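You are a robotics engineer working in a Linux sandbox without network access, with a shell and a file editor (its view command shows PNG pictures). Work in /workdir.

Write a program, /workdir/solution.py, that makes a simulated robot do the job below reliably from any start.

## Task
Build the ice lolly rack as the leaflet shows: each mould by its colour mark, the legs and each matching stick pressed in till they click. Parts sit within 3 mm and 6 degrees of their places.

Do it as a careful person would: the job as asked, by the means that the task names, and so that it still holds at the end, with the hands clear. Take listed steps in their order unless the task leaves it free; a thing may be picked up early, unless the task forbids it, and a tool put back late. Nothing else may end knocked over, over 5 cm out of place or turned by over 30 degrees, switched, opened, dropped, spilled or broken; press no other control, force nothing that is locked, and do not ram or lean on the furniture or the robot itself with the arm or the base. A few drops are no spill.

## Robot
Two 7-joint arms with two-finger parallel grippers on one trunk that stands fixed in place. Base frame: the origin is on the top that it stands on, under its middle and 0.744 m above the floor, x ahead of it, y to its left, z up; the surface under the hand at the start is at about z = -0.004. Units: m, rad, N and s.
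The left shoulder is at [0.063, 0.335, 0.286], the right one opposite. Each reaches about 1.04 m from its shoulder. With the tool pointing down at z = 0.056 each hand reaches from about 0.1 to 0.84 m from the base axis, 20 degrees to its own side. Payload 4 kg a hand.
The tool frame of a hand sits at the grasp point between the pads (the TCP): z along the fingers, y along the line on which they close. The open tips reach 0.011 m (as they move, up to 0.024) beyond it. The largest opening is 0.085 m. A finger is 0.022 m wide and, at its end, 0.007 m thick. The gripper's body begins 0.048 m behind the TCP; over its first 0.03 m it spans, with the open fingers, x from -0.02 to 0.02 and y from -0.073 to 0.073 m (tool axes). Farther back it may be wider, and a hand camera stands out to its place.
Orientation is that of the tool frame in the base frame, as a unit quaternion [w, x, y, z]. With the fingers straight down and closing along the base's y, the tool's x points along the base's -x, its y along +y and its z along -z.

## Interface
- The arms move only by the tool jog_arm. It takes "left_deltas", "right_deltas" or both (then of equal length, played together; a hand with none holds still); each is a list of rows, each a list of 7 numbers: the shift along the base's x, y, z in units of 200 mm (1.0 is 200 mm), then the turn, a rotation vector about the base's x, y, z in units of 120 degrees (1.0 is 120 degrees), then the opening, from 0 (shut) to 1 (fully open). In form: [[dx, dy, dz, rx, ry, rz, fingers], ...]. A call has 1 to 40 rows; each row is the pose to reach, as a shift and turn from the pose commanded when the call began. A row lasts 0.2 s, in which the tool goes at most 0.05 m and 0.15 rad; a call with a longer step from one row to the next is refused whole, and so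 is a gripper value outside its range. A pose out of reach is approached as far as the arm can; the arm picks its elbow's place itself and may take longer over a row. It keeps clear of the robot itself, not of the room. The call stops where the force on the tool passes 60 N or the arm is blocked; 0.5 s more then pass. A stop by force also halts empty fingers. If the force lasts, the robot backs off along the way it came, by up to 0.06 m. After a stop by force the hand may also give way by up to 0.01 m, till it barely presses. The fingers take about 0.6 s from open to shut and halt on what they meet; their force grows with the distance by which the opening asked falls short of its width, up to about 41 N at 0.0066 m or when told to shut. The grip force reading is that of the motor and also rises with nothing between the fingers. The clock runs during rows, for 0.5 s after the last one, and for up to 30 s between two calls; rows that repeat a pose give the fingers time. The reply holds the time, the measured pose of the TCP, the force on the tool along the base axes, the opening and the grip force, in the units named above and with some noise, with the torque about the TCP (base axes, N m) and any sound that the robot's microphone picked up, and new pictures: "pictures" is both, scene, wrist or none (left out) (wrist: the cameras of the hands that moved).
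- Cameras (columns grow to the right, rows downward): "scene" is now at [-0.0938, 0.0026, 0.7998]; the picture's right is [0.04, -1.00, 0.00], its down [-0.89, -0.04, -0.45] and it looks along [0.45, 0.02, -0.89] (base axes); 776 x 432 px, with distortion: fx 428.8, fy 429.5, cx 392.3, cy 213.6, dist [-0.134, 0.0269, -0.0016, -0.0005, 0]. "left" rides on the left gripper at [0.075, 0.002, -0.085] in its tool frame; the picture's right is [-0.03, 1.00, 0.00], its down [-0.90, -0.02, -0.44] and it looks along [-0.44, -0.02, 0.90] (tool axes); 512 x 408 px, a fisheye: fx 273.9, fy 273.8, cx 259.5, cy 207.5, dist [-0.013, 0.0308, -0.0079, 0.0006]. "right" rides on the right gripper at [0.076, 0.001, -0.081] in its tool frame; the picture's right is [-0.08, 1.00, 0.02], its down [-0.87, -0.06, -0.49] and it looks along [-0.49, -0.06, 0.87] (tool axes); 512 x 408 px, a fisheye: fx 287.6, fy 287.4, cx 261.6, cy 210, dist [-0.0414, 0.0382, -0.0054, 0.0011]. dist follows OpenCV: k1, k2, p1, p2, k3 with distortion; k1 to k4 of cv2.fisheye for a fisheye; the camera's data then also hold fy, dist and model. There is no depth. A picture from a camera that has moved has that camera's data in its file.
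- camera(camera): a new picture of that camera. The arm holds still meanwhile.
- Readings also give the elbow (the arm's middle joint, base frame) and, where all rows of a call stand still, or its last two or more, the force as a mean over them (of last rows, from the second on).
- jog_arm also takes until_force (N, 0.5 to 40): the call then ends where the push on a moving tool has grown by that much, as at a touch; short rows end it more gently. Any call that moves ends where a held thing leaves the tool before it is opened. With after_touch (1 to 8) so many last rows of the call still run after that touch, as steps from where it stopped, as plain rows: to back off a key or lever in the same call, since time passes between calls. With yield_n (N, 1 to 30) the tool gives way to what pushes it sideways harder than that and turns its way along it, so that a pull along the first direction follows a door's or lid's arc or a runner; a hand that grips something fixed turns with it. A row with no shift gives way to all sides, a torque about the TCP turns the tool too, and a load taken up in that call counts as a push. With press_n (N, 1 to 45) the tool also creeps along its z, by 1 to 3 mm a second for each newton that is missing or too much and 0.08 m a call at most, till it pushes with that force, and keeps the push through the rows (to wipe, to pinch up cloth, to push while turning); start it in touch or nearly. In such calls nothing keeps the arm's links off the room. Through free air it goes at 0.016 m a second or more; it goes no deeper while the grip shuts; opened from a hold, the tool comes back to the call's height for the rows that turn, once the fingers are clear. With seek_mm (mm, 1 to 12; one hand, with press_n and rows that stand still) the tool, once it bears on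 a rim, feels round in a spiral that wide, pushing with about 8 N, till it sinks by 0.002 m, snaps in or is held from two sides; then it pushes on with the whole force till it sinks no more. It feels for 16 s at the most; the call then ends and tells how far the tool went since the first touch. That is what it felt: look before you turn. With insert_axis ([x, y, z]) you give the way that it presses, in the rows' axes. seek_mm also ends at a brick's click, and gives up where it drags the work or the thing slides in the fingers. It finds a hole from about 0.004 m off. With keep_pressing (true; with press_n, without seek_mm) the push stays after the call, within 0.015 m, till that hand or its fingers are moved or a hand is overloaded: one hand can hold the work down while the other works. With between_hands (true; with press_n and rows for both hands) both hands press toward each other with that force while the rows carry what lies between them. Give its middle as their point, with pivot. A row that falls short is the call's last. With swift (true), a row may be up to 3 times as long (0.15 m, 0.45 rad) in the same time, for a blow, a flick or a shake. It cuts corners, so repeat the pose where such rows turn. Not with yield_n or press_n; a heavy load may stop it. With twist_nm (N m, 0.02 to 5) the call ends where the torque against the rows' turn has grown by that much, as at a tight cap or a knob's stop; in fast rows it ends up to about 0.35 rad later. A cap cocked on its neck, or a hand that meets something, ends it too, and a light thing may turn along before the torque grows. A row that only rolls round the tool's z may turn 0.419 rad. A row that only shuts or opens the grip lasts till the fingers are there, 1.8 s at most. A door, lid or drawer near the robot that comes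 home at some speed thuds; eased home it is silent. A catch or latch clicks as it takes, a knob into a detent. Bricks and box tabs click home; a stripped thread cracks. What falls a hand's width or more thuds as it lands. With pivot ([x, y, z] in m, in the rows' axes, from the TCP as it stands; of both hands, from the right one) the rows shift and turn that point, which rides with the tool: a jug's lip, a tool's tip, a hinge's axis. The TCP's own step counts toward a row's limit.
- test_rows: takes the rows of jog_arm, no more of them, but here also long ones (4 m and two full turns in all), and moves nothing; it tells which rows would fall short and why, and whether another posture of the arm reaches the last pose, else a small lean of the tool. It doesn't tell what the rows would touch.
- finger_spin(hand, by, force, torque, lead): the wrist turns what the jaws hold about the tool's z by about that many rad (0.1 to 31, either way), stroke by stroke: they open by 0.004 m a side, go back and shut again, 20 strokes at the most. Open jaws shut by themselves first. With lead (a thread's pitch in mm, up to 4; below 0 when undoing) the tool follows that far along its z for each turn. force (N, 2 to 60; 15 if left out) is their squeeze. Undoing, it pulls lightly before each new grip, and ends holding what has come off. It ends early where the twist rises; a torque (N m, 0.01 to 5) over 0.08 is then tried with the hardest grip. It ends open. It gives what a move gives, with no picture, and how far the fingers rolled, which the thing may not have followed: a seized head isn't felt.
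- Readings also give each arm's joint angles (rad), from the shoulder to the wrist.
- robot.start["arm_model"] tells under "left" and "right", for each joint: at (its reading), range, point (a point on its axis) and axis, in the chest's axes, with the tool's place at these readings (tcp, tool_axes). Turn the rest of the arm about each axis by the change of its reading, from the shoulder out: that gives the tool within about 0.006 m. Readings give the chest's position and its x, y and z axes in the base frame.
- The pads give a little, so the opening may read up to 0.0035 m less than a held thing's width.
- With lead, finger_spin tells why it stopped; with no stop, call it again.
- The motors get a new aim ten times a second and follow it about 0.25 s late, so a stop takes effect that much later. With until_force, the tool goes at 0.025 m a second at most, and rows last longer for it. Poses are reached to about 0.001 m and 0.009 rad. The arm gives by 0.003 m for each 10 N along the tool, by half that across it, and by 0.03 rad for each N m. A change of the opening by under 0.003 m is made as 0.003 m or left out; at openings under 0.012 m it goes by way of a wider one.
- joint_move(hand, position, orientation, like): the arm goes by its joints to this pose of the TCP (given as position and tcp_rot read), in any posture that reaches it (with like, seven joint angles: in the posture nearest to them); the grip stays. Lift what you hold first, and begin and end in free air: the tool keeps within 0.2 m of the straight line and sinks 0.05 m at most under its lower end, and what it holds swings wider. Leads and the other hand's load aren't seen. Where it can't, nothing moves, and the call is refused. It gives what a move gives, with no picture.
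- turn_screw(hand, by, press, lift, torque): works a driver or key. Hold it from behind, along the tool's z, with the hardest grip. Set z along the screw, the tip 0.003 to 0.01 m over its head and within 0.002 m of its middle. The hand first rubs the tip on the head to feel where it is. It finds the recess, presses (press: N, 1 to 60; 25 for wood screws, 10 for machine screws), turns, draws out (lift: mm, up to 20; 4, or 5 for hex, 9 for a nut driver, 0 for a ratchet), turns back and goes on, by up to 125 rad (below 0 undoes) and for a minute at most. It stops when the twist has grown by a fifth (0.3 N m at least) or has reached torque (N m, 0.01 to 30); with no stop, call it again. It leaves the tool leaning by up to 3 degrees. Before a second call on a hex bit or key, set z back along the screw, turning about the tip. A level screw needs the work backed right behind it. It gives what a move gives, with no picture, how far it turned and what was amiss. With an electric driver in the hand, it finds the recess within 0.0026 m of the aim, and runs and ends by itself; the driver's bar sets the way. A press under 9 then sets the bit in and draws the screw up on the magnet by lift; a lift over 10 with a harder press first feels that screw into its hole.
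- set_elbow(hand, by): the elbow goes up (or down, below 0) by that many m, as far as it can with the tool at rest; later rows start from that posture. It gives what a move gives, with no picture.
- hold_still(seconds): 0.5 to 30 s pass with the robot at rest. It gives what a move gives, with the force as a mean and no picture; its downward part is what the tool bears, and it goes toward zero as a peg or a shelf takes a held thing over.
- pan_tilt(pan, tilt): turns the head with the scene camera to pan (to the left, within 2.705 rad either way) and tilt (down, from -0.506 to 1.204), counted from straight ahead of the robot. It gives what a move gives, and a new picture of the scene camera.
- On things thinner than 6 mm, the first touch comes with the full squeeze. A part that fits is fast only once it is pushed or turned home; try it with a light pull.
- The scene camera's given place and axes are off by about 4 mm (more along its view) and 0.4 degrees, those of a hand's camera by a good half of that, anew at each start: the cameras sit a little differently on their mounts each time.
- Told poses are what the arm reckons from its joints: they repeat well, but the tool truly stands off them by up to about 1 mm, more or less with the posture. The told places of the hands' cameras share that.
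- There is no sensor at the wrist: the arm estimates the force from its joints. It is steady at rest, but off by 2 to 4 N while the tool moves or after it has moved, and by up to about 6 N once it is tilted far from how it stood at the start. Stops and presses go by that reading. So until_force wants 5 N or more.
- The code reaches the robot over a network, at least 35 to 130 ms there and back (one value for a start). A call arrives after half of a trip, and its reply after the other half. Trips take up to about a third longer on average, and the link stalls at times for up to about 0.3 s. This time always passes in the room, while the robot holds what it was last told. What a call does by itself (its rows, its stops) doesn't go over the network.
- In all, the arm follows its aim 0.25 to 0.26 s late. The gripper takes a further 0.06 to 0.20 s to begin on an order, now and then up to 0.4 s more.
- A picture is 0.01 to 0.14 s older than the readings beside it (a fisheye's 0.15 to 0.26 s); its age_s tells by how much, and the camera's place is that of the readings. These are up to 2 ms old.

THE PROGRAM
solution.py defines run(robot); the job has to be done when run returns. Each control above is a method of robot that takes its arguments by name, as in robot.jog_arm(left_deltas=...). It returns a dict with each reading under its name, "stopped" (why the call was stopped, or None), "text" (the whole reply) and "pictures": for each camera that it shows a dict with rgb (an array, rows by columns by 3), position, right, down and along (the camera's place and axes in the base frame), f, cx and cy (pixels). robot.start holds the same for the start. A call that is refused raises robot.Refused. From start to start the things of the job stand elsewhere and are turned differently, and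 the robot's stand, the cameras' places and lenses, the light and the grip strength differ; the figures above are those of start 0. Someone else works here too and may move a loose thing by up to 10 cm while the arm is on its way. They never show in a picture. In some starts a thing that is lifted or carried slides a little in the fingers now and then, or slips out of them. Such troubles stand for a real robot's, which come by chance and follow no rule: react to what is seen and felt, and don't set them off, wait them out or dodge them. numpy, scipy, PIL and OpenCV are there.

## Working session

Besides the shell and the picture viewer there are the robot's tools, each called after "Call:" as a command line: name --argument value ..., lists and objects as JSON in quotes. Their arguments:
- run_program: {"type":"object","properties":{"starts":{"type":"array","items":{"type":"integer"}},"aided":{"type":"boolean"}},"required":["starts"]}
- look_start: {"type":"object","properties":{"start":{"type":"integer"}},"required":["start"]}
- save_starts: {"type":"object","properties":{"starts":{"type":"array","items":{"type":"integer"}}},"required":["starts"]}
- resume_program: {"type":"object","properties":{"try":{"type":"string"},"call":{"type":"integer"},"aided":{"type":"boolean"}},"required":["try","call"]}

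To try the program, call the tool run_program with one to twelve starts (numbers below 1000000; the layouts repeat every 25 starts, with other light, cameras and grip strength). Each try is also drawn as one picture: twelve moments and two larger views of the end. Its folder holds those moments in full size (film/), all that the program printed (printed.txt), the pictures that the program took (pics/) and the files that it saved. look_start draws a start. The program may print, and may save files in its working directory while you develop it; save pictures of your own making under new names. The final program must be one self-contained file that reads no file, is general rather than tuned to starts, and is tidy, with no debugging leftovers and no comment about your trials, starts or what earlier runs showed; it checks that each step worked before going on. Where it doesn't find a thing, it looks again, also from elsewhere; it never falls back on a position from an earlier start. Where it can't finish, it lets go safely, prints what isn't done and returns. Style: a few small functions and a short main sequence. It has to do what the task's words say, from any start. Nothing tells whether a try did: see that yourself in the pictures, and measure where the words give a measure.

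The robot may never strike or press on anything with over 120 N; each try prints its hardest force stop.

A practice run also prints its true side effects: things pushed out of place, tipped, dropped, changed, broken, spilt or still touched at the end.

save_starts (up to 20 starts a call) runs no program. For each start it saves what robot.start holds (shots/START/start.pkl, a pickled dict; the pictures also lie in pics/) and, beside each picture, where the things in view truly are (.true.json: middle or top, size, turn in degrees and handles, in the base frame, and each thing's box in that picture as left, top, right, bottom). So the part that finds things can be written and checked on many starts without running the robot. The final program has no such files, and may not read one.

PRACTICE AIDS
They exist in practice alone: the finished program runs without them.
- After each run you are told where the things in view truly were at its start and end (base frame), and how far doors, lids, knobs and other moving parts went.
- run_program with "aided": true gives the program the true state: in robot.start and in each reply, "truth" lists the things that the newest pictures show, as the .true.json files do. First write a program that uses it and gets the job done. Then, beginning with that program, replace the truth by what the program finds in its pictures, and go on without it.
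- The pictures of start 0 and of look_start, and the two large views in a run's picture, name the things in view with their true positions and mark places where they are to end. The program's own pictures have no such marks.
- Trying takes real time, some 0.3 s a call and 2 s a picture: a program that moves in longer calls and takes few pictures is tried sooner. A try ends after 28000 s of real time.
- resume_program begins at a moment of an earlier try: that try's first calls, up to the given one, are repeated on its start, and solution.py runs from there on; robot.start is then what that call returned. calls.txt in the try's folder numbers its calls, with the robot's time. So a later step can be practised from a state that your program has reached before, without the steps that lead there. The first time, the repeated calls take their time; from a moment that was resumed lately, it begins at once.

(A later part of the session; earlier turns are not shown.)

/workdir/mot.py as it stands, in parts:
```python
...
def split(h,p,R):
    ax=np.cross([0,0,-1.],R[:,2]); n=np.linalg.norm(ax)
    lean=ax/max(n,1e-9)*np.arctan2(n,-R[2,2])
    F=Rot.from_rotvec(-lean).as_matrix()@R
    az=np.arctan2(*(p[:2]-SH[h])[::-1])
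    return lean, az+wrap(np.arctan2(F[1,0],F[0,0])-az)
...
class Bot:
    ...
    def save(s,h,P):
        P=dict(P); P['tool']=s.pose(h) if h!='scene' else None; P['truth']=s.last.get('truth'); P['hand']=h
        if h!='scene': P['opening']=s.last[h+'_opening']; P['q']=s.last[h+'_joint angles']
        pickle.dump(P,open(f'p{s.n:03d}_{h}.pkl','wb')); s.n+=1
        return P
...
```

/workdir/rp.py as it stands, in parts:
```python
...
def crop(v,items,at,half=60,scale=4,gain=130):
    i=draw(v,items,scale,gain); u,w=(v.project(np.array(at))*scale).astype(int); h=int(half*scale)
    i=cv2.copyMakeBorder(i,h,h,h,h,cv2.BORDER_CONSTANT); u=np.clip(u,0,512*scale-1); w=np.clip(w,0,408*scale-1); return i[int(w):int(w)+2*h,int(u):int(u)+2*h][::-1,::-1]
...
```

View /workdir/v/ends.png

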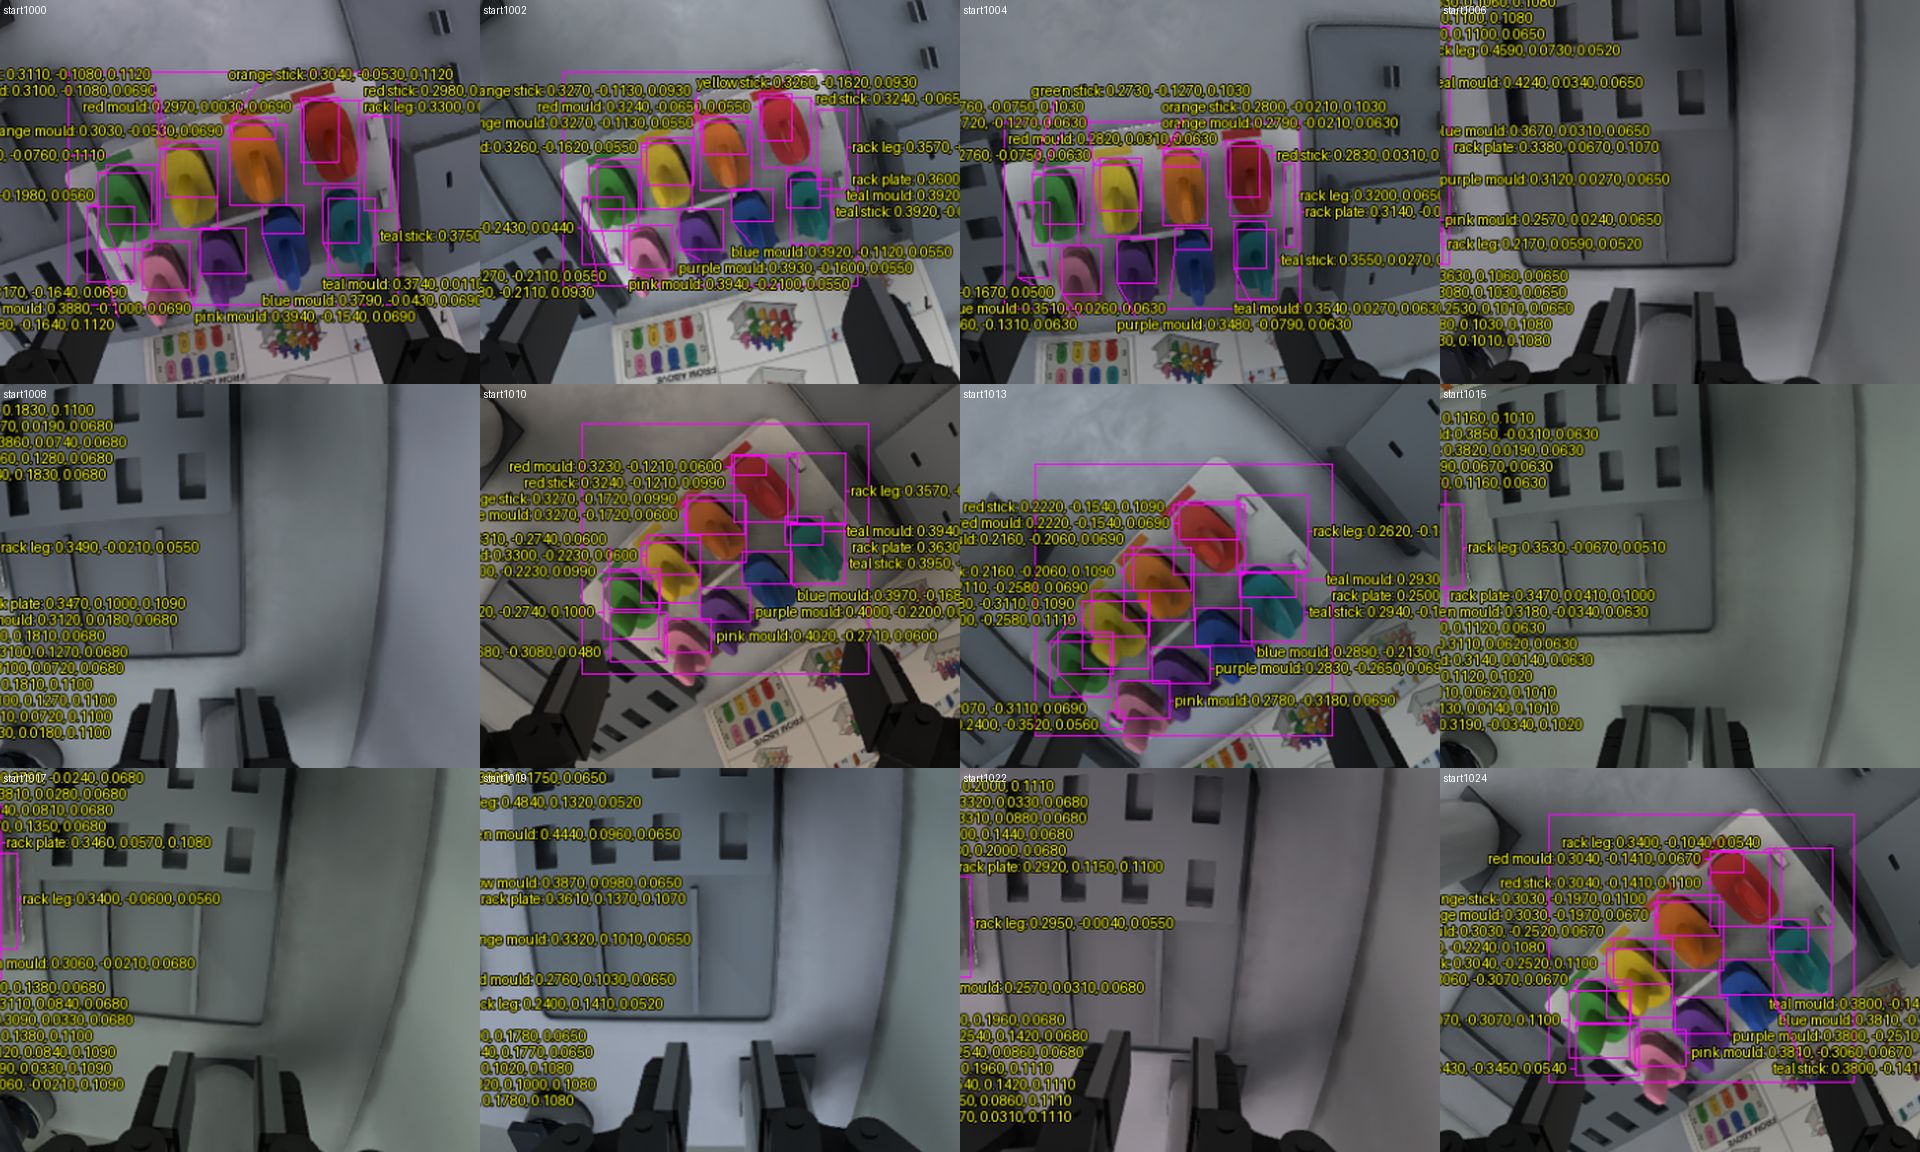

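```bash
cd /workdir && cat > ends2.py <<'P'
import sys,glob,os
from PIL import Image, ImageDraw
ds=['runs/%s_start%s'%(sys.argv[1],s) for s in sys.argv[2:]]
W,H=480,330
S=Image.new('RGB',(W*4,H*((len(ds)+1)//2)))
for i,d in enumerate(ds):
    ps=sorted(glob.glob(d+'/pics/*.png'),key=lambda x:int(os.path.basename(x).split('_')[0]))
    for j,p in enumerate([ps[-4],ps[-2]]):
        im=Image.open(p).convert('RGB').crop((56,70,456,345)).resize((W,H),Image.LANCZOS)
        ImageDraw.Draw(im).text((4,4),d.split('_')[-1]+' '+os.path.basename(p),fill=(255,255,0))
        S.paste(im,(W*((2*i+j)%4),H*((2*i+j)//4)))
S.save('v/ends.png')
P
python ends2.py 038 1006 1008 1015 1017 1019 1022; tail -n 3 runs/038_start*/printed.txt | cut -c1-200
```

```text
==> runs/038_start1000/printed.txt <==

==> runs/038_start1002/printed.txt <==
the purple stick slipped out of the fingers; trying again

==> runs/038_start1004/printed.txt <==

==> runs/038_start1006/printed.txt <==

==> runs/038_start1008/printed.txt <==
the leg slipped out of the fingers; trying again
the fingers missed the leg; trying again
the pink mould slipped out of the fingers; trying again

==> runs/038_start1010/printed.txt <==

==> runs/038_start1013/printed.txt <==
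the leg slipped out of the fingers; trying again
the purple mould had turned in its hole; trying again

==> runs/038_start1015/printed.txt <==
the teal stick did not go home; trying again

==> runs/038_start1017/printed.txt <==
the blue stick slipped out of the fingers; trying again

==> runs/038_start1019/printed.txt <==

==> runs/038_start1022/printed.txt <==

==> runs/038_start1024/printed.txt <==
the orange stick slipped out of the fingers; trying again
```

View /workdir/v/ends.png

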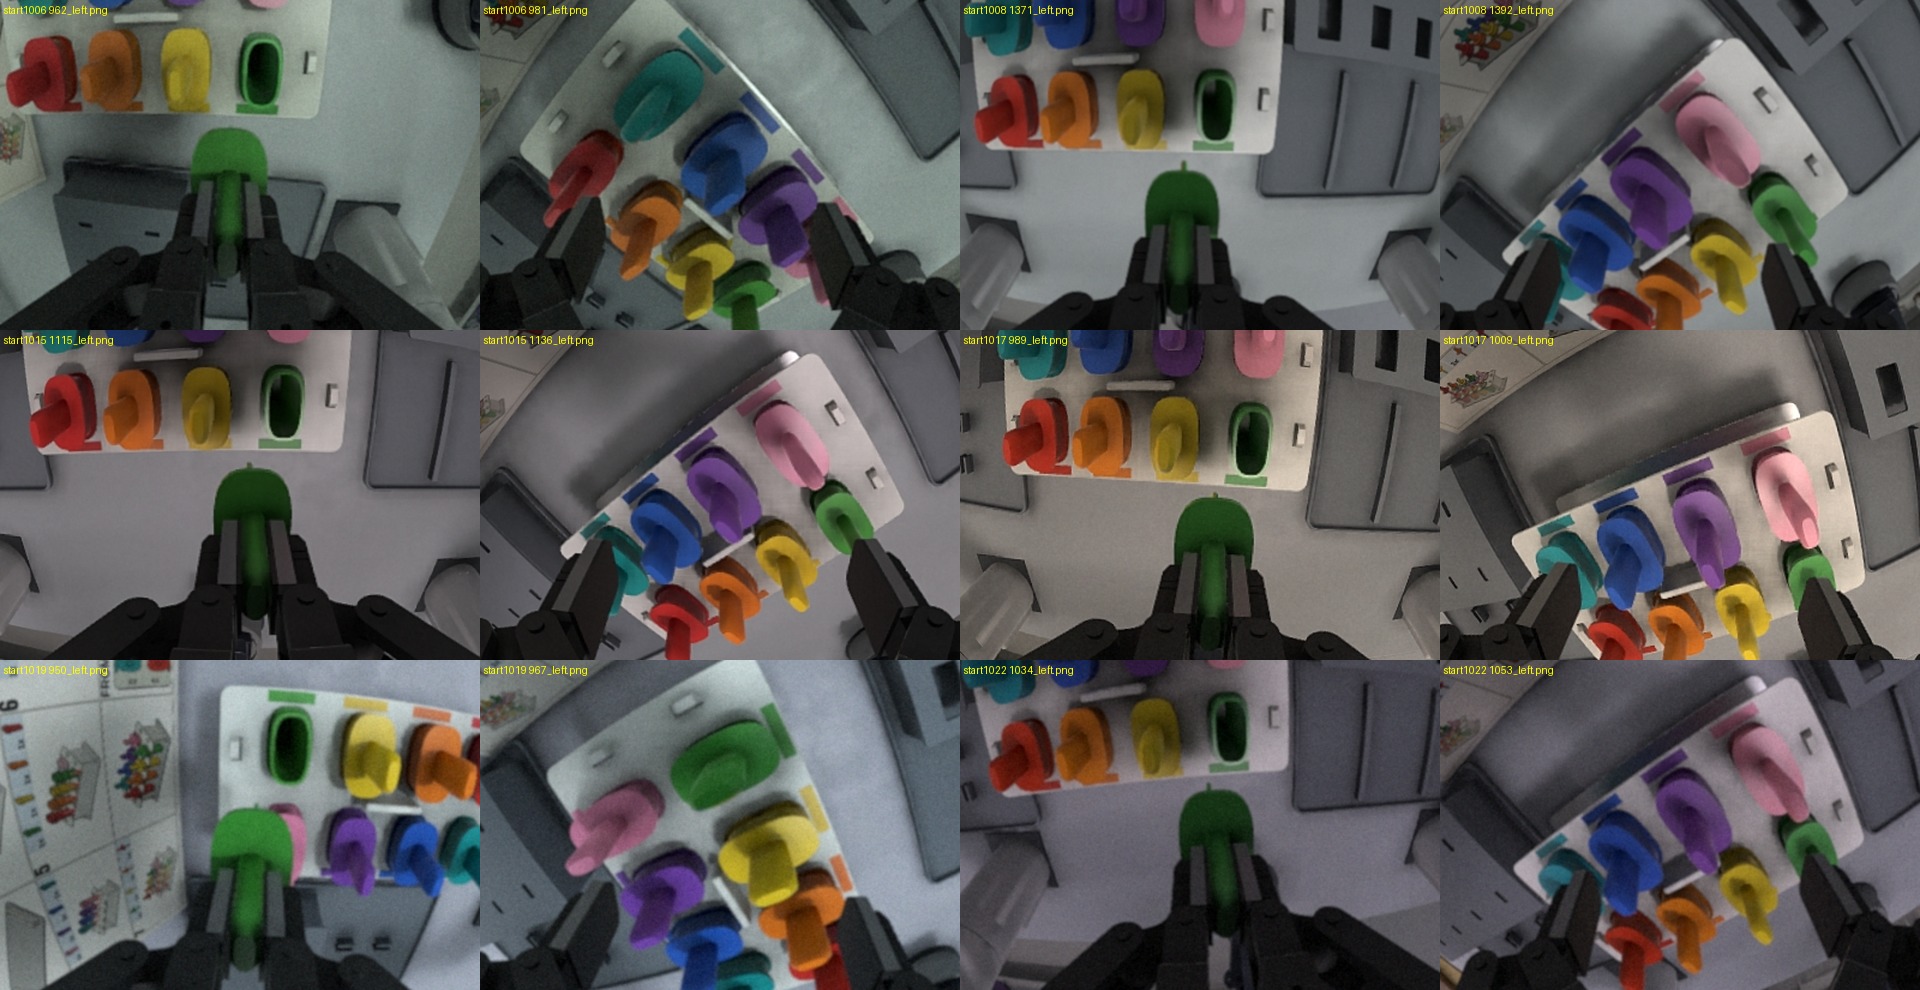

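Call:
run_program --starts '[1001,1003,1005,1007,1009,1011,1012,1014,1016,1018,1020,1023]'

```text
start 1001: the program ran to its end; ended at 1943 s after 935 calls; force stops 0; side effects: none; picture: runs/039_start1001/film.png
truly, at the start (base frame, m): rack plate middle [0.174, -0.115, 0.021], turned -103.0 degrees; red mould middle [0.384, -0.215, 0.05], turned -97.0 degrees; orange mould middle [0.456, -0.103, 0.05], turned -90.0 degrees; yellow mould middle [0.444, -0.347, 0.045], turned -114.0 degrees; green mould middle [0.456, -0.159, 0.05], turned 103.0 degrees; teal mould middle [0.354, -0.345, 0.045], turned -129.0 degrees; blue mould middle [0.383, -0.103, 0.05], turned 89.0 degrees; purple mould middle [0.456, -0.215, 0.05], turned -90.0 degrees; pink mould middle [0.383, -0.159, 0.05], turned 90.0 degrees; rack leg middle [0.256, 0.489, 0.049], turned 88.0 degrees; rack leg middle [0.257, 0.416, 0.049], turned -176.0 degrees; red stick middle [0.432, 0.339, 0.059], turned 92.0 degrees; orange stick middle [0.363, 0.399, 0.059], turned -88.0 degrees; yellow stick middle [0.403, 0.584, 0.016], turned -175.0 degrees; green stick middle [0.366, 0.455, 0.059], turned 106.0 degrees; teal stick middle [0.435, 0.395, 0.059], turned -90.0 degrees
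truly, at the end (base frame, m): rack plate middle [0.356, 0.113, 0.099], turned -58.0 degrees; red mould middle [0.289, 0.158, 0.062], turned -58.0 degrees; orange mould middle [0.314, 0.117, 0.062], turned -58.0 degrees; yellow mould middle [0.339, 0.074, 0.062], turned -58.0 degrees; green mould middle [0.366, 0.033, 0.062], turned 122.0 degrees; teal mould middle [0.346, 0.194, 0.062], turned -58.0 degrees; blue mould middle [0.371, 0.151, 0.062], turned 122.0 degrees; purple mould middle [0.397, 0.109, 0.062], turned -59.0 degrees; pink mould middle [0.422, 0.068, 0.062], turned 122.0 degrees; rack leg middle [0.3, 0.203, 0.05], turned 122.0 degrees; rack leg middle [0.412, 0.022, 0.05], turned 121.0 degrees; red stick middle [0.29, 0.158, 0.099], turned 122.0 degrees; orange stick middle [0.315, 0.117, 0.1], turned -58.0 degrees; yellow stick middle [0.339, 0.074, 0.099], turned 122.0 degrees; green stick middle [0.366, 0.033, 0.1], turned 122.0 degrees; teal stick middle [0.347, 0.194, 0.1], turned -58.0 degrees

start 1003: the program ran to its end; ended at 1773 s after 885 calls; force stops 0; side effects: none; picture: runs/039_start1003/film.png
truly, at the start (base frame, m): rack plate middle [0.188, -0.076, 0.024], turned -74.0 degrees; red mould middle [0.37, -0.145, 0.05], turned -86.0 degrees; orange mould middle [0.376, -0.086, 0.05], turned 94.0 degrees; yellow mould middle [0.448, -0.344, 0.045], turned 23.0 degrees; green mould middle [0.448, -0.153, 0.05], turned 96.0 degrees; teal mould middle [0.354, -0.325, 0.045], turned -95.0 degrees; blue mould middle [0.453, -0.093, 0.05], turned 85.0 degrees; purple mould middle [0.365, -0.205, 0.05], turned -83.0 degrees; pink mould middle [0.442, -0.212, 0.05], turned 75.0 degrees; rack leg middle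 [0.329, 0.462, 0.05], turned 92.0 degrees; rack leg middle [0.311, 0.397, 0.05], turned -94.0 degrees; red stick middle [0.423, 0.399, 0.06], turned -82.0 degrees; orange stick middle [0.452, 0.297, 0.06], turned -66.0 degrees; yellow stick middle [0.481, 0.597, 0.014], turned 136.0 degrees; green stick middle [0.427, 0.458, 0.06], turned -100.0 degrees; teal stick middle [0.5, 0.394, 0.06], turned -76.0 degrees
truly, at the end (base frame, m): rack plate middle [0.375, 0.135, 0.102], turned -88.0 degrees; red mould middle [0.335, 0.212, 0.063], turned -88.0 degrees; orange mould middle [0.338, 0.16, 0.063], turned 92.0 degrees; yellow mould middle [0.339, 0.108, 0.063], turned 92.0 degrees; green mould middle [0.342, 0.057, 0.063], turned 92.0 degrees; teal mould middle [0.409, 0.214, 0.063], turned -88.0 degrees; blue mould middle [0.409, 0.163, 0.063], turned 92.0 degrees; purple mould middle [0.411, 0.111, 0.063], turned -88.0 degrees; pink mould middle [0.413, 0.059, 0.063], turned 93.0 degrees; rack leg middle [0.37, 0.249, 0.051], turned 92.0 degrees; rack leg middle [0.378, 0.021, 0.051], turned -88.0 degrees; red stick middle [0.335, 0.212, 0.103], turned -88.0 degrees; orange stick middle [0.338, 0.16, 0.103], turned -88.0 degrees; yellow stick middle [0.34, 0.109, 0.104], turned 92.0 degrees; green stick middle [0.342, 0.057, 0.103], turned -88.0 degrees; teal stick middle [0.409, 0.214, 0.104], turned -89.0 degrees
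the yellow stick is caught; trying again

start 1005: the program ran to its end; ended at 2333 s after 1126 calls; force stops 0; side effects: none; picture: runs/039_start1005/film.png
truly, at the start (base frame, m): rack plate middle [0.192, -0.5, 0.023], turned -90.0 degrees; red mould middle [0.375, -0.578, 0.05], turned -108.0 degrees; orange mould middle [0.459, -0.586, 0.05], turned -95.0 degrees; yellow mould middle [0.381, -0.514, 0.05], turned -95.0 degrees; green mould middle [0.393, -0.386, 0.05], turned -86.0 degrees; teal mould middle [0.47, -0.458, 0.05], turned 85.0 degrees; blue mould middle [0.464, -0.522, 0.05], turned -106.0 degrees; purple mould middle [0.387, -0.45, 0.05], turned 85.0 degrees; pink mould middle [0.481, -0.211, 0.045], turned -42.0 degrees; rack leg middle [0.305, 0.17, 0.05], turned -159.0 degrees; rack leg middle [0.295, 0.105, 0.05], turned 87.0 degrees; red stick middle [0.419, 0.174, 0.061], turned 78.0 degrees; orange stick middle [0.467, -0.044, 0.01], turned -161.0 degrees; yellow stick middle [0.506, 0.234, 0.061], turned 87.0 degrees; green stick middle [0.415, 0.11, 0.061], turned 67.0 degrees; teal stick middle [0.499, 0.105, 0.061], turned 103.0 degrees
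truly, at the end (base frame, m): rack plate middle [0.346, -0.159, 0.106], turned -93.0 degrees; red mould middle [0.311, -0.072, 0.064], turned -93.0 degrees; orange mould middle [0.309, -0.128, 0.064], turned -93.0 degrees; yellow mould middle [0.305, -0.184, 0.064], turned -93.0 degrees; green mould middle [0.303, -0.239, 0.064], turned -93.0 degrees; teal mould middle [0.39, -0.076, 0.064], turned 87.0 degrees; blue mould middle [0.387, -0.132, 0.064], turned -93.0 degrees; purple mould middle [0.383, -0.188, 0.064], turned 87.0 degrees; pink mould middle [0.38, -0.244, 0.064], turned -92.0 degrees; rack leg middle [0.353, -0.037, 0.051], turned -93.0 degrees; rack leg middle [0.34, -0.282, 0.051], turned 87.0 degrees; red stick middle [0.312, -0.072, 0.108], turned 87.0 degrees; orange stick middle [0.309, -0.128, 0.107], turned 86.0 degrees; yellow stick middle [0.306, -0.184, 0.108], turned 87.0 degrees; green stick middle [0.303, -0.239, 0.108], turned 87.0 degrees; teal stick middle [0.391, -0.076, 0.108], turned 87.0 degrees
the blue mould slipped out of the fingers; trying again
something is in the way to the pink stick; trying again
the pink stick has turned in the fingers; trying again

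start 1007: the program ran to its end; ended at 2045 s after 1040 calls; force stops 0; side effects: none; picture: runs/039_start1007/film.png
truly, at the start (base frame, m): rack plate middle [0.231, -0.16, 0.025], turned 45.0 degrees; red mould middle [0.603, -0.174, 0.045], turned 108.0 degrees; orange mould middle [0.496, -0.093, 0.05], turned -85.0 degrees; yellow mould middle [0.575, -0.228, 0.045], turned -82.0 degrees; green mould middle [0.428, -0.154, 0.05], turned 95.0 degrees; teal mould middle [0.395, -0.344, 0.045], turned -76.0 degrees; blue mould middle [0.424, -0.099, 0.05], turned -87.0 degrees; purple mould middle [0.504, -0.204, 0.05], turned -85.0 degrees; pink mould middle [0.433, -0.209, 0.05], turned -85.0 degrees; rack leg middle [0.27, 0.455, 0.049], turned 137.0 degrees; rack leg middle [0.271, 0.399, 0.049], turned 108.0 degrees; red stick middle [0.378, 0.399, 0.059], turned -99.0 degrees; orange stick middle [0.484, 0.27, 0.016], turned -41.0 degrees; yellow stick middle [0.514, 0.545, 0.016], turned -98.0 degrees; green stick middle [0.373, 0.453, 0.059], turned 95.0 degrees; teal stick middle [0.369, 0.508, 0.059], turned 76.0 degrees
truly, at the end (base frame, m): rack plate middle [0.353, 0.118, 0.098], turned -85.0 degrees; red mould middle [0.314, 0.187, 0.062], turned 95.0 degrees; orange mould middle [0.318, 0.139, 0.062], turned -85.0 degrees; yellow mould middle [0.321, 0.092, 0.062], turned -85.0 degrees; green mould middle [0.326, 0.044, 0.062], turned 95.0 degrees; teal mould middle [0.38, 0.193, 0.062], turned -85.0 degrees; blue mould middle [0.384, 0.145, 0.062], turned -85.0 degrees; purple mould middle [0.389, 0.097, 0.062], turned -85.0 degrees; pink mould middle [0.392, 0.049, 0.062], turned -84.0 degrees; rack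 leg middle [0.344, 0.223, 0.051], turned 95.0 degrees; rack leg middle [0.361, 0.012, 0.051], turned 95.0 degrees; red stick middle [0.315, 0.187, 0.099], turned -85.0 degrees; orange stick middle [0.318, 0.139, 0.099], turned 95.0 degrees; yellow stick middle [0.322, 0.092, 0.099], turned 95.0 degrees; green stick middle [0.327, 0.044, 0.099], turned 95.0 degrees; teal stick middle [0.38, 0.194, 0.099], turned 95.0 degrees
the leg slipped out of the fingers; trying again
the purple stick slipped out of the fingers; trying again

start 1009: the program ran to its end; ended at 2283 s after 1101 calls; force stops 0; side effects: none; picture: runs/039_start1009/film.png
truly, at the start (base frame, m): rack plate middle [0.18, -0.053, 0.023], turned 106.0 degrees; red mould middle [0.406, -0.133, 0.054], turned 95.0 degrees; orange mould middle [0.488, -0.126, 0.054], turned 90.0 degrees; yellow mould middle [0.401, -0.071, 0.054], turned -85.0 degrees; green mould middle [0.498, -0.251, 0.054], turned -85.0 degrees; teal mould middle [0.419, -0.343, 0.049], turned -102.0 degrees; blue mould middle [0.411, -0.196, 0.054], turned -85.0 degrees; purple mould middle [0.482, -0.064, 0.054], turned -98.0 degrees; pink mould middle [0.493, -0.189, 0.054], turned 95.0 degrees; rack leg middle [0.216, 0.434, 0.054], turned 92.0 degrees; rack leg middle [0.234, 0.387, 0.054], turned 94.0 degrees; red stick middle [0.355, 0.392, 0.065], turned 90.0 degrees; orange stick middle [0.428, 0.254, 0.018], turned -130.0 degrees; yellow stick middle [0.511, 0.673, 0.016], turned 152.0 degrees; green stick middle [0.35, 0.454, 0.065], turned 95.0 degrees; teal stick middle [0.436, 0.398, 0.065], turned -102.0 degrees
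truly, at the end (base frame, m): rack plate middle [0.328, 0.115, 0.109], turned -86.0 degrees; red mould middle [0.286, 0.195, 0.068], turned 94.0 degrees; orange mould middle [0.289, 0.141, 0.068], turned 94.0 degrees; yellow mould middle [0.294, 0.086, 0.068], turned -87.0 degrees; green mould middle [0.297, 0.032, 0.068], turned -86.0 degrees; teal mould middle [0.361, 0.2, 0.068], turned -86.0 degrees; blue mould middle [0.365, 0.146, 0.068], turned -86.0 degrees; purple mould middle [0.369, 0.091, 0.068], turned -86.0 degrees; pink mould middle [0.373, 0.037, 0.068], turned 94.0 degrees; rack leg middle [0.32, 0.234, 0.055], turned 94.0 degrees; rack leg middle [0.336, -0.005, 0.055], turned 94.0 degrees; red stick middle [0.287, 0.195, 0.11], turned 93.0 degrees; orange stick middle [0.288, 0.141, 0.111], turned 95.0 degrees; yellow stick middle [0.294, 0.086, 0.11], turned 93.0 degrees; green stick middle [0.297, 0.032, 0.11], turned 93.0 degrees; teal stick middle [0.362, 0.2, 0.111], turned -86.0 degrees
the leg slipped out of the fingers; trying again
the orange mould slipped out of the fingers; trying again
the green stick slipped out of the fingers; trying again

start 1011: the program ran to its end; ended at 1604 s after 794 calls; force stops 0; side effects: none; picture: runs/039_start1011/film.png
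truly, at the start (base frame, m): rack plate middle [0.185, -0.173, 0.023], turned -93.0 degrees; red mould middle [0.368, -0.077, 0.047], turned -95.0 degrees; orange mould middle [0.357, -0.191, 0.047], turned 85.0 degrees; yellow mould middle [0.442, -0.084, 0.047], turned -95.0 degrees; green mould middle [0.363, -0.134, 0.047], turned 85.0 degrees; teal mould middle [0.357, -0.344, 0.042], turned -117.0 degrees; blue mould middle [0.432, -0.198, 0.047], turned -105.0 degrees; purple mould middle [0.427, -0.255, 0.047], turned -89.0 degrees; pink mould middle [0.437, -0.141, 0.047], turned -95.0 degrees; rack leg middle [0.3, 0.479, 0.046], turned 79.0 degrees; rack leg middle [0.289, 0.417, 0.046], turned -35.0 degrees; red stick middle [0.402, 0.449, 0.057], turned 79.0 degrees; orange stick middle [0.434, 0.287, 0.057], turned 92.0 degrees; yellow stick middle [0.474, 0.677, 0.012], turned 174.0 degrees; green stick middle [0.391, 0.392, 0.057], turned -110.0 degrees; teal stick middle [0.465, 0.378, 0.057], turned -111.0 degrees
truly, at the end (base frame, m): rack plate middle [0.329, 0.122, 0.097], turned -94.0 degrees; red mould middle [0.3, 0.198, 0.06], turned -94.0 degrees; orange mould middle [0.297, 0.149, 0.06], turned 86.0 degrees; yellow mould middle [0.292, 0.099, 0.06], turned -94.0 degrees; green mould middle [0.291, 0.05, 0.06], turned 86.0 degrees; teal mould middle [0.369, 0.194, 0.06], turned -94.0 degrees; blue mould middle [0.365, 0.144, 0.06], turned -94.0 degrees; purple mould middle [0.361, 0.094, 0.06], turned -94.0 degrees; pink mould middle [0.359, 0.044, 0.06], turned -94.0 degrees; rack leg middle [0.336, 0.231, 0.048], turned 86.0 degrees; rack leg middle [0.322, 0.012, 0.048], turned -94.0 degrees; red stick middle [0.301, 0.198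, 0.098], turned 87.0 degrees; orange stick middle [0.297, 0.149, 0.098], turned 86.0 degrees; yellow stick middle [0.292, 0.099, 0.098], turned -93.0 degrees; green stick middle [0.291, 0.05, 0.098], turned -94.0 degrees; teal stick middle [0.37, 0.194, 0.098], turned -94.0 degrees

start 1012: the program ran to its end; ended at 1647 s after 803 calls; force stops 0; side effects: none; picture: runs/039_start1012/film.png
truly, at the start (base frame, m): rack plate middle [0.146, -0.166, 0.024], turned 13.0 degrees; red mould middle [0.352, -0.225, 0.05], turned 100.0 degrees; orange mould middle [0.43, -0.211, 0.05], turned -89.0 degrees; yellow mould middle [0.363, -0.285, 0.05], turned -70.0 degrees; green mould middle [0.331, -0.106, 0.05], turned 100.0 degrees; teal mould middle [0.341, -0.166, 0.05], turned -80.0 degrees; blue mould middle [0.441, -0.271, 0.05], turned 100.0 degrees; purple mould middle [0.419, -0.152, 0.05], turned 100.0 degrees; pink mould middle [0.455, 0.012, 0.045], turned 81.0 degrees; rack leg middle [0.231, 0.499, 0.05], turned -176.0 degrees; rack leg middle [0.231, 0.414, 0.05], turned 83.0 degrees; red stick middle [0.344, 0.41, 0.06], turned 94.0 degrees; orange stick middle [0.362, 0.301, 0.061], turned -177.0 degrees; yellow stick middle [0.43, 0.56, 0.06], turned -83.0 degrees; green stick middle [0.352, 0.47, 0.06], turned -97.0 degrees; teal stick middle [0.422, 0.401, 0.06], turned 77.0 degrees
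truly, at the end (base frame, m): rack plate middle [0.311, 0.121, 0.103], turned -89.0 degrees; red mould middle [0.273, 0.2, 0.064], turned 91.0 degrees; orange mould middle [0.274, 0.147, 0.064], turned -89.0 degrees; yellow mould middle [0.276, 0.095, 0.064], turned -89.0 degrees; green mould middle [0.277, 0.042, 0.064], turned 91.0 degrees; teal mould middle [0.346, 0.201, 0.064], turned -89.0 degrees; blue mould middle [0.348, 0.148, 0.064], turned 92.0 degrees; purple mould middle [0.349, 0.095, 0.064], turned 91.0 degrees; pink mould middle [0.349, 0.043, 0.064], turned 91.0 degrees; rack leg middle [0.308, 0.236, 0.051], turned 92.0 degrees; rack leg middle [0.313, 0.005, 0.051], turned 91.0 degrees; red stick middle [0.274, 0.2, 0.104], turned 92.0 degrees; orange stick middle [0.274, 0.147, 0.105], turned -88.0 degrees; yellow stick middle [0.276, 0.095, 0.104], turned -89.0 degrees; green stick middle [0.278, 0.042, 0.105], turned -89.0 degrees; teal stick middle [0.347, 0.201, 0.105], turned 91.0 degrees

start 1014: the program ran to its end; ended at 2113 s after 1018 calls; force stops 0; side effects: none; picture: runs/039_start1014/film.png
truly, at the start (base frame, m): rack plate middle [0.199, -0.077, 0.024], turned 93.0 degrees; red mould middle [0.428, -0.252, 0.052], turned 82.0 degrees; orange mould middle [0.31, -0.127, 0.052], turned -172.0 degrees; yellow mould middle [0.357, -0.18, 0.052], turned -98.0 degrees; green mould middle [0.437, -0.191, 0.052], turned 82.0 degrees; teal mould middle [0.419, -0.313, 0.052], turned -100.0 degrees; blue mould middle [0.349, -0.241, 0.052], turned -98.0 degrees; purple mould middle [0.34, -0.302, 0.052], turned 72.0 degrees; pink mould middle [0.453, -0.03, 0.047], turned -63.0 degrees; rack leg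 middle [0.332, 0.487, 0.052], turned 157.0 degrees; rack leg middle [0.318, 0.395, 0.052], turned 146.0 degrees; red stick middle [0.436, 0.461, 0.063], turned -94.0 degrees; orange stick middle [0.502, 0.101, 0.015], turned 87.0 degrees; yellow stick middle [0.558, 0.589, 0.018], turned 31.0 degrees; green stick middle [0.43, 0.4, 0.063], turned -89.0 degrees; teal stick middle [0.546, 0.382, 0.021], turned -10.0 degrees
truly, at the end (base frame, m): rack plate middle [0.321, 0.095, 0.106], turned -86.0 degrees; red mould middle [0.278, 0.172, 0.066], turned 95.0 degrees; orange mould middle [0.282, 0.118, 0.066], turned 95.0 degrees; yellow mould middle [0.287, 0.066, 0.066], turned -86.0 degrees; green mould middle [0.291, 0.011, 0.066], turned 95.0 degrees; teal mould middle [0.352, 0.178, 0.066], turned -85.0 degrees; blue mould middle [0.355, 0.125, 0.066], turned -86.0 degrees; purple mould middle [0.361, 0.071, 0.066], turned 94.0 degrees; pink mould middle [0.363, 0.017, 0.066], turned -85.0 degrees; rack leg middle [0.312, 0.212, 0.053], turned 94.0 degrees; rack leg middle [0.329, -0.023, 0.053], turned 94.0 degrees; red stick middle [0.278, 0.172, 0.108], turned -85.0 degrees; orange stick middle [0.283, 0.118, 0.107], turned 95.0 degrees; yellow stick middle [0.287, 0.066, 0.108], turned 94.0 degrees; green stick middle [0.291, 0.011, 0.108], turned -85.0 degrees; teal stick middle [0.353, 0.178, 0.108], turned 94.0 degrees

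start 1016: the program ran to its end; ended at 2403 s after 1119 calls; force stops 0; side effects: none; picture: runs/039_start1016/film.png
truly, at the start (base frame, m): rack plate middle [0.157, -0.078, 0.015], turned -87.0 degrees; red mould middle [0.435, -0.135, 0.045], turned -85.0 degrees; orange mould middle [0.365, -0.078, 0.045], turned -92.0 degrees; yellow mould middle [0.393, -0.331, 0.04], turned -21.0 degrees; green mould middle [0.437, -0.08, 0.045], turned 83.0 degrees; teal mould middle [0.36, -0.244, 0.045], turned -79.0 degrees; blue mould middle [0.486, -0.208, 0.04], turned -170.0 degrees; purple mould middle [0.363, -0.133, 0.045], turned 81.0 degrees; pink mould middle [0.361, -0.188, 0.045], turned 88.0 degrees; rack leg middle [0.32, 0.488, 0.044], turned -43.0 degrees; rack leg middle [0.29, 0.389, 0.044], turned 132.0 degrees; red stick middle [0.415, 0.466, 0.054], turned -102.0 degrees; orange stick middle [0.483, 0.289, 0.011], turned -141.0 degrees; yellow stick middle [0.49, 0.589, 0.012], turned 168.0 degrees; green stick middle [0.411, 0.41, 0.054], turned 71.0 degrees; teal stick middle [0.483, 0.406, 0.054], turned -92.0 degrees
truly, at the end (base frame, m): rack plate middle [0.355, 0.128, 0.093], turned -76.0 degrees; red mould middle [0.306, 0.191, 0.057], turned -76.0 degrees; orange mould middle [0.317, 0.143, 0.057], turned -76.0 degrees; yellow mould middle [0.329, 0.098, 0.057], turned -76.0 degrees; green mould middle [0.341, 0.051, 0.057], turned 104.0 degrees; teal mould middle [0.371, 0.206, 0.057], turned -76.0 degrees; blue mould middle [0.382, 0.16, 0.057], turned 104.0 degrees; purple mould middle [0.394, 0.112, 0.057], turned 104.0 degrees; pink mould middle [0.406, 0.067, 0.057], turned 104.0 degrees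; rack leg middle [0.329, 0.23, 0.045], turned -76.0 degrees; rack leg middle [0.38, 0.025, 0.045], turned 104.0 degrees; red stick middle [0.306, 0.191, 0.094], turned -76.0 degrees; orange stick middle [0.317, 0.144, 0.094], turned 105.0 degrees; yellow stick middle [0.33, 0.098, 0.095], turned 104.0 degrees; green stick middle [0.342, 0.051, 0.094], turned 104.0 degrees; teal stick middle [0.371, 0.206, 0.094], turned -76.0 degrees
the leg slipped out of the fingers; trying again
the plate does not go in; trying again

start 1018: the program ran to its end; ended at 1947 s after 967 calls; force stops 0; side effects: none; picture: runs/039_start1018/film.png
truly, at the start (base frame, m): rack plate middle [0.207, -0.169, 0.021], turned 177.0 degrees; red mould middle [0.385, -0.146, 0.048], turned -74.0 degrees; orange mould middle [0.432, -0.31, 0.048], turned 106.0 degrees; yellow mould middle [0.497, -0.405, 0.044], turned 2.0 degrees; green mould middle [0.416, -0.255, 0.048], turned 106.0 degrees; teal mould middle [0.471, -0.181, 0.048], turned 95.0 degrees; blue mould middle [0.487, -0.235, 0.048], turned 106.0 degrees; purple mould middle [0.4, -0.201, 0.048], turned 106.0 degrees; pink mould middle [0.456, -0.126, 0.048], turned 94.0 degrees; rack leg middle [0.223, 0.385, 0.048], turned 23.0 degrees; rack leg middle [0.228, 0.294, 0.048], turned -34.0 degrees; red stick middle [0.34, 0.321, 0.058], turned 115.0 degrees; orange stick middle [0.421, 0.203, 0.014], turned -137.0 degrees; yellow stick middle [0.471, 0.506, 0.014], turned 48.0 degrees; green stick middle [0.333, 0.378, 0.058], turned -79.0 degrees; teal stick middle [0.413, 0.329, 0.058], turned 104.0 degrees
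truly, at the end (base frame, m): rack plate middle [0.338, 0.031, 0.098], turned -69.0 degrees; red mould middle [0.279, 0.089, 0.061], turned -69.0 degrees; orange mould middle [0.296, 0.042, 0.061], turned 111.0 degrees; yellow mould middle [0.314, -0.004, 0.061], turned 111.0 degrees; green mould middle [0.332, -0.05, 0.061], turned 110.0 degrees; teal mould middle [0.344, 0.112, 0.061], turned 110.0 degrees; blue mould middle [0.361, 0.066, 0.061], turned 111.0 degrees; purple mould middle [0.378, 0.02, 0.061], turned 111.0 degrees; pink mould middle [0.396, -0.026, 0.061], turned 110.0 degrees; rack leg middle [0.299, 0.131, 0.049], turned 111.0 degrees; rack leg middle [0.376, -0.071, 0.049], turned -69.0 degrees; red stick middle [0.279, 0.089, 0.099], turned 110.0 degrees; orange stick middle [0.297, 0.043, 0.099], turned 111.0 degrees; yellow stick middle [0.314, -0.003, 0.099], turned 111.0 degrees; green stick middle [0.332, -0.05, 0.099], turned -69.0 degrees; teal stick middle [0.344, 0.113, 0.099], turned 111.0 degrees
the blue stick did not go home; trying again

start 1020: the program ran to its end; ended at 2121 s after 1023 calls; force stops 0; side effects: none; picture: runs/039_start1020/film.png
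truly, at the start (base frame, m): rack plate middle [0.086, -0.549, 0.028], turned 90.0 degrees; red mould middle [0.404, -0.542, 0.047], turned -117.0 degrees; orange mould middle [0.264, -0.54, 0.052], turned -91.0 degrees; yellow mould middle [0.331, -0.723, 0.047], turned 56.0 degrees; green mould middle [0.324, -0.418, 0.047], turned 87.0 degrees; teal mould middle [0.262, -0.655, 0.052], turned 89.0 degrees; blue mould middle [0.337, -0.599, 0.052], turned 94.0 degrees; purple mould middle [0.263, -0.597, 0.052], turned -91.0 degrees; pink mould middle [0.34, -0.484, 0.052], turned 77.0 degrees; rack leg middle [0.19, 0.099, 0.051], turned 86.0 degrees; rack leg middle [0.196, -0.011, 0.051], turned -15.0 degrees; red stick middle [0.299, 0.0, 0.061], turned 97.0 degrees; orange stick middle [0.305, 0.056, 0.061], turned -88.0 degrees; yellow stick middle [0.45, 0.194, 0.017], turned -86.0 degrees; green stick middle [0.367, -0.065, 0.061], turned -96.0 degrees; teal stick middle [0.449, 0.008, 0.013], turned -2.0 degrees
truly, at the end (base frame, m): rack plate middle [0.238, -0.253, 0.102], turned -96.0 degrees; red mould middle [0.212, -0.175, 0.064], turned -96.0 degrees; orange mould middle [0.206, -0.224, 0.064], turned -96.0 degrees; yellow mould middle [0.201, -0.274, 0.064], turned 84.0 degrees; green mould middle [0.195, -0.325, 0.064], turned 82.0 degrees; teal mould middle [0.28, -0.182, 0.064], turned 83.0 degrees; blue mould middle [0.275, -0.232, 0.064], turned 84.0 degrees; purple mould middle [0.269, -0.281, 0.064], turned -96.0 degrees; pink mould middle [0.264, -0.331, 0.064], turned 83.0 degrees; rack leg middle [0.249, -0.144, 0.052], turned 84.0 degrees; rack leg middle [0.226, -0.361, 0.052], turned -96.0 degrees; red stick middle [0.212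, -0.175, 0.104], turned 85.0 degrees; orange stick middle [0.207, -0.224, 0.103], turned -96.0 degrees; yellow stick middle [0.202, -0.274, 0.103], turned 83.0 degrees; green stick middle [0.195, -0.324, 0.104], turned -98.0 degrees; teal stick middle [0.28, -0.182, 0.103], turned 82.0 degrees
the red stick did not go home; trying again
the green stick did not go home; trying again

start 1023: the program ran to its end; ended at 1814 s after 879 calls; force stops 0; side effects: none; picture: runs/039_start1023/film.png
truly, at the start (base frame, m): rack plate middle [0.235, -0.467, 0.022], turned -100.0 degrees; red mould middle [0.375, -0.419, 0.049], turned 99.0 degrees; orange mould middle [0.453, -0.359, 0.049], turned -91.0 degrees; yellow mould middle [0.519, -0.447, 0.044], turned 109.0 degrees; green mould middle [0.375, -0.359, 0.049], turned -90.0 degrees; teal mould middle [0.375, -0.479, 0.049], turned 90.0 degrees; blue mould middle [0.453, -0.419, 0.049], turned 90.0 degrees; purple mould middle [0.375, -0.299, 0.049], turned -90.0 degrees; pink mould middle [0.464, -0.212, 0.044], turned 120.0 degrees; rack leg middle [0.232, 0.261, 0.048], turned -29.0 degrees; rack leg middle [0.25, 0.184, 0.048], turned 174.0 degrees; red stick middle [0.358, 0.209, 0.059], turned 92.0 degrees; orange stick middle [0.438, 0.153, 0.059], turned 93.0 degrees; yellow stick middle [0.431, 0.332, 0.059], turned 111.0 degrees; green stick middle [0.433, 0.272, 0.059], turned 106.0 degrees; teal stick middle [0.436, 0.212, 0.059], turned 83.0 degrees
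truly, at the end (base frame, m): rack plate middle [0.321, -0.068, 0.101], turned -88.0 degrees; red mould middle [0.283, 0.01, 0.062], turned 91.0 degrees; orange mould middle [0.285, -0.043, 0.062], turned -88.0 degrees; yellow mould middle [0.287, -0.094, 0.062], turned 92.0 degrees; green mould middle [0.288, -0.146, 0.062], turned -88.0 degrees; teal mould middle [0.356, 0.011, 0.062], turned 92.0 degrees; blue mould middle [0.357, -0.041, 0.062], turned 91.0 degrees; purple mould middle [0.359, -0.093, 0.062], turned -89.0 degrees; pink mould middle [0.36, -0.146, 0.062], turned 92.0 degrees; rack leg middle [0.317, 0.046, 0.049], turned -88.0 degrees; rack leg middle [0.324, -0.183, 0.049], turned -88.0 degrees; red stick middle [0.284, 0.01, 0.102], turned 92.0 degrees; orange stick middle [0.286, -0.043, 0.102], turned 92.0 degrees; yellow stick middle [0.287, -0.094, 0.103], turned 92.0 degrees; green stick middle [0.289, -0.146, 0.102], turned 92.0 degrees; teal stick middle [0.356, 0.011, 0.102], turned 92.0 degrees
```

```bash
cd /workdir && cmp solution.py runs/039_start1001/solution.py && echo same && for f in runs/03[89]_start*/printed.txt; do [ -s $f ] && { echo "== $f"; cat $f; echo; }; done; echo; echo slips per try:; grep -c slipped runs/03[89]_start*/printed.txt | grep -v ':0'; cat > ends3.py <<'P'
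import sys,glob,os
from PIL import Image, ImageDraw
ds=sorted(glob.glob('runs/%s_start*'%sys.argv[1]))
W,H=480,330
for k,part in enumerate((ds[:6],ds[6:])):
    S=Image.new('RGB',(W*4,H*3))
    for i,d in enumerate(part):
        ps=sorted(glob.glob(d+'/pics/*.png'),key=lambda x:int(os.path.basename(x).split('_')[0]))
        for j,p in enumerate([ps[-2],ps[-1]]):
            im=Image.open(p).convert('RGB').crop((56,70,456,345)).resize((W,H),Image.LANCZOS)
            ImageDraw.Draw(im).text((4,4),d.split('_')[-1]+' '+os.path.basename(p),fill=(255,255,0))
            S.paste(im,(W*((2*i+j)%4),H*((2*i+j)//4)))
    S.save('v/ends%d.png'%k)
P
python ends3.py 039
```

```text
same
== runs/038_start1002/printed.txt
the purple stick slipped out of the fingers; trying again

== runs/038_start1008/printed.txt
the leg slipped out of the fingers; trying again
the leg slipped out of the fingers; trying again
the fingers missed the leg; trying again
the pink mould slipped out of the fingers; trying again

== runs/038_start1013/printed.txt
the leg slipped out of the fingers; trying again
the purple mould had turned in its hole; trying again

== runs/038_start1015/printed.txt
the teal stick did not go home; trying again

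== runs/038_start1017/printed.txt
the blue stick slipped out of the fingers; trying again

== runs/038_start1024/printed.txt
the orange stick slipped out of the fingers; trying again

== runs/039_start1003/printed.txt
the yellow stick is caught; trying again

== runs/039_start1005/printed.txt
the blue mould slipped out of the fingers; trying again
something is in the way to the pink stick; trying again
the pink stick has turned in the fingers; trying again

== runs/039_start1007/printed.txt
the leg slipped out of the fingers; trying again
the purple stick slipped out of the fingers; trying again

== runs/039_start1009/printed.txt
the leg slipped out of the fingers; trying again
the orange mould slipped out of the fingers; trying again
the green stick slipped out of the fingers; trying again

== runs/039_start1016/printed.txt
the leg slipped out of the fingers; trying again
the plate does not go in; trying again

== runs/039_start1018/printed.txt
the blue stick did not go home; trying again

== runs/039_start1020/printed.txt
the red stick did not go home; trying again
the green stick did not go home; trying again


slips per try:
runs/038_start1002/printed.txt:1
runs/038_start1008/printed.txt:3
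runs/038_start1013/printed.txt:1
runs/038_start1017/printed.txt:1
runs/038_start1024/printed.txt:1
runs/039_start1005/printed.txt:1
runs/039_start1007/printed.txt:2
runs/039_start1009/printed.txt:3
runs/039_start1016/printed.txt:1
```

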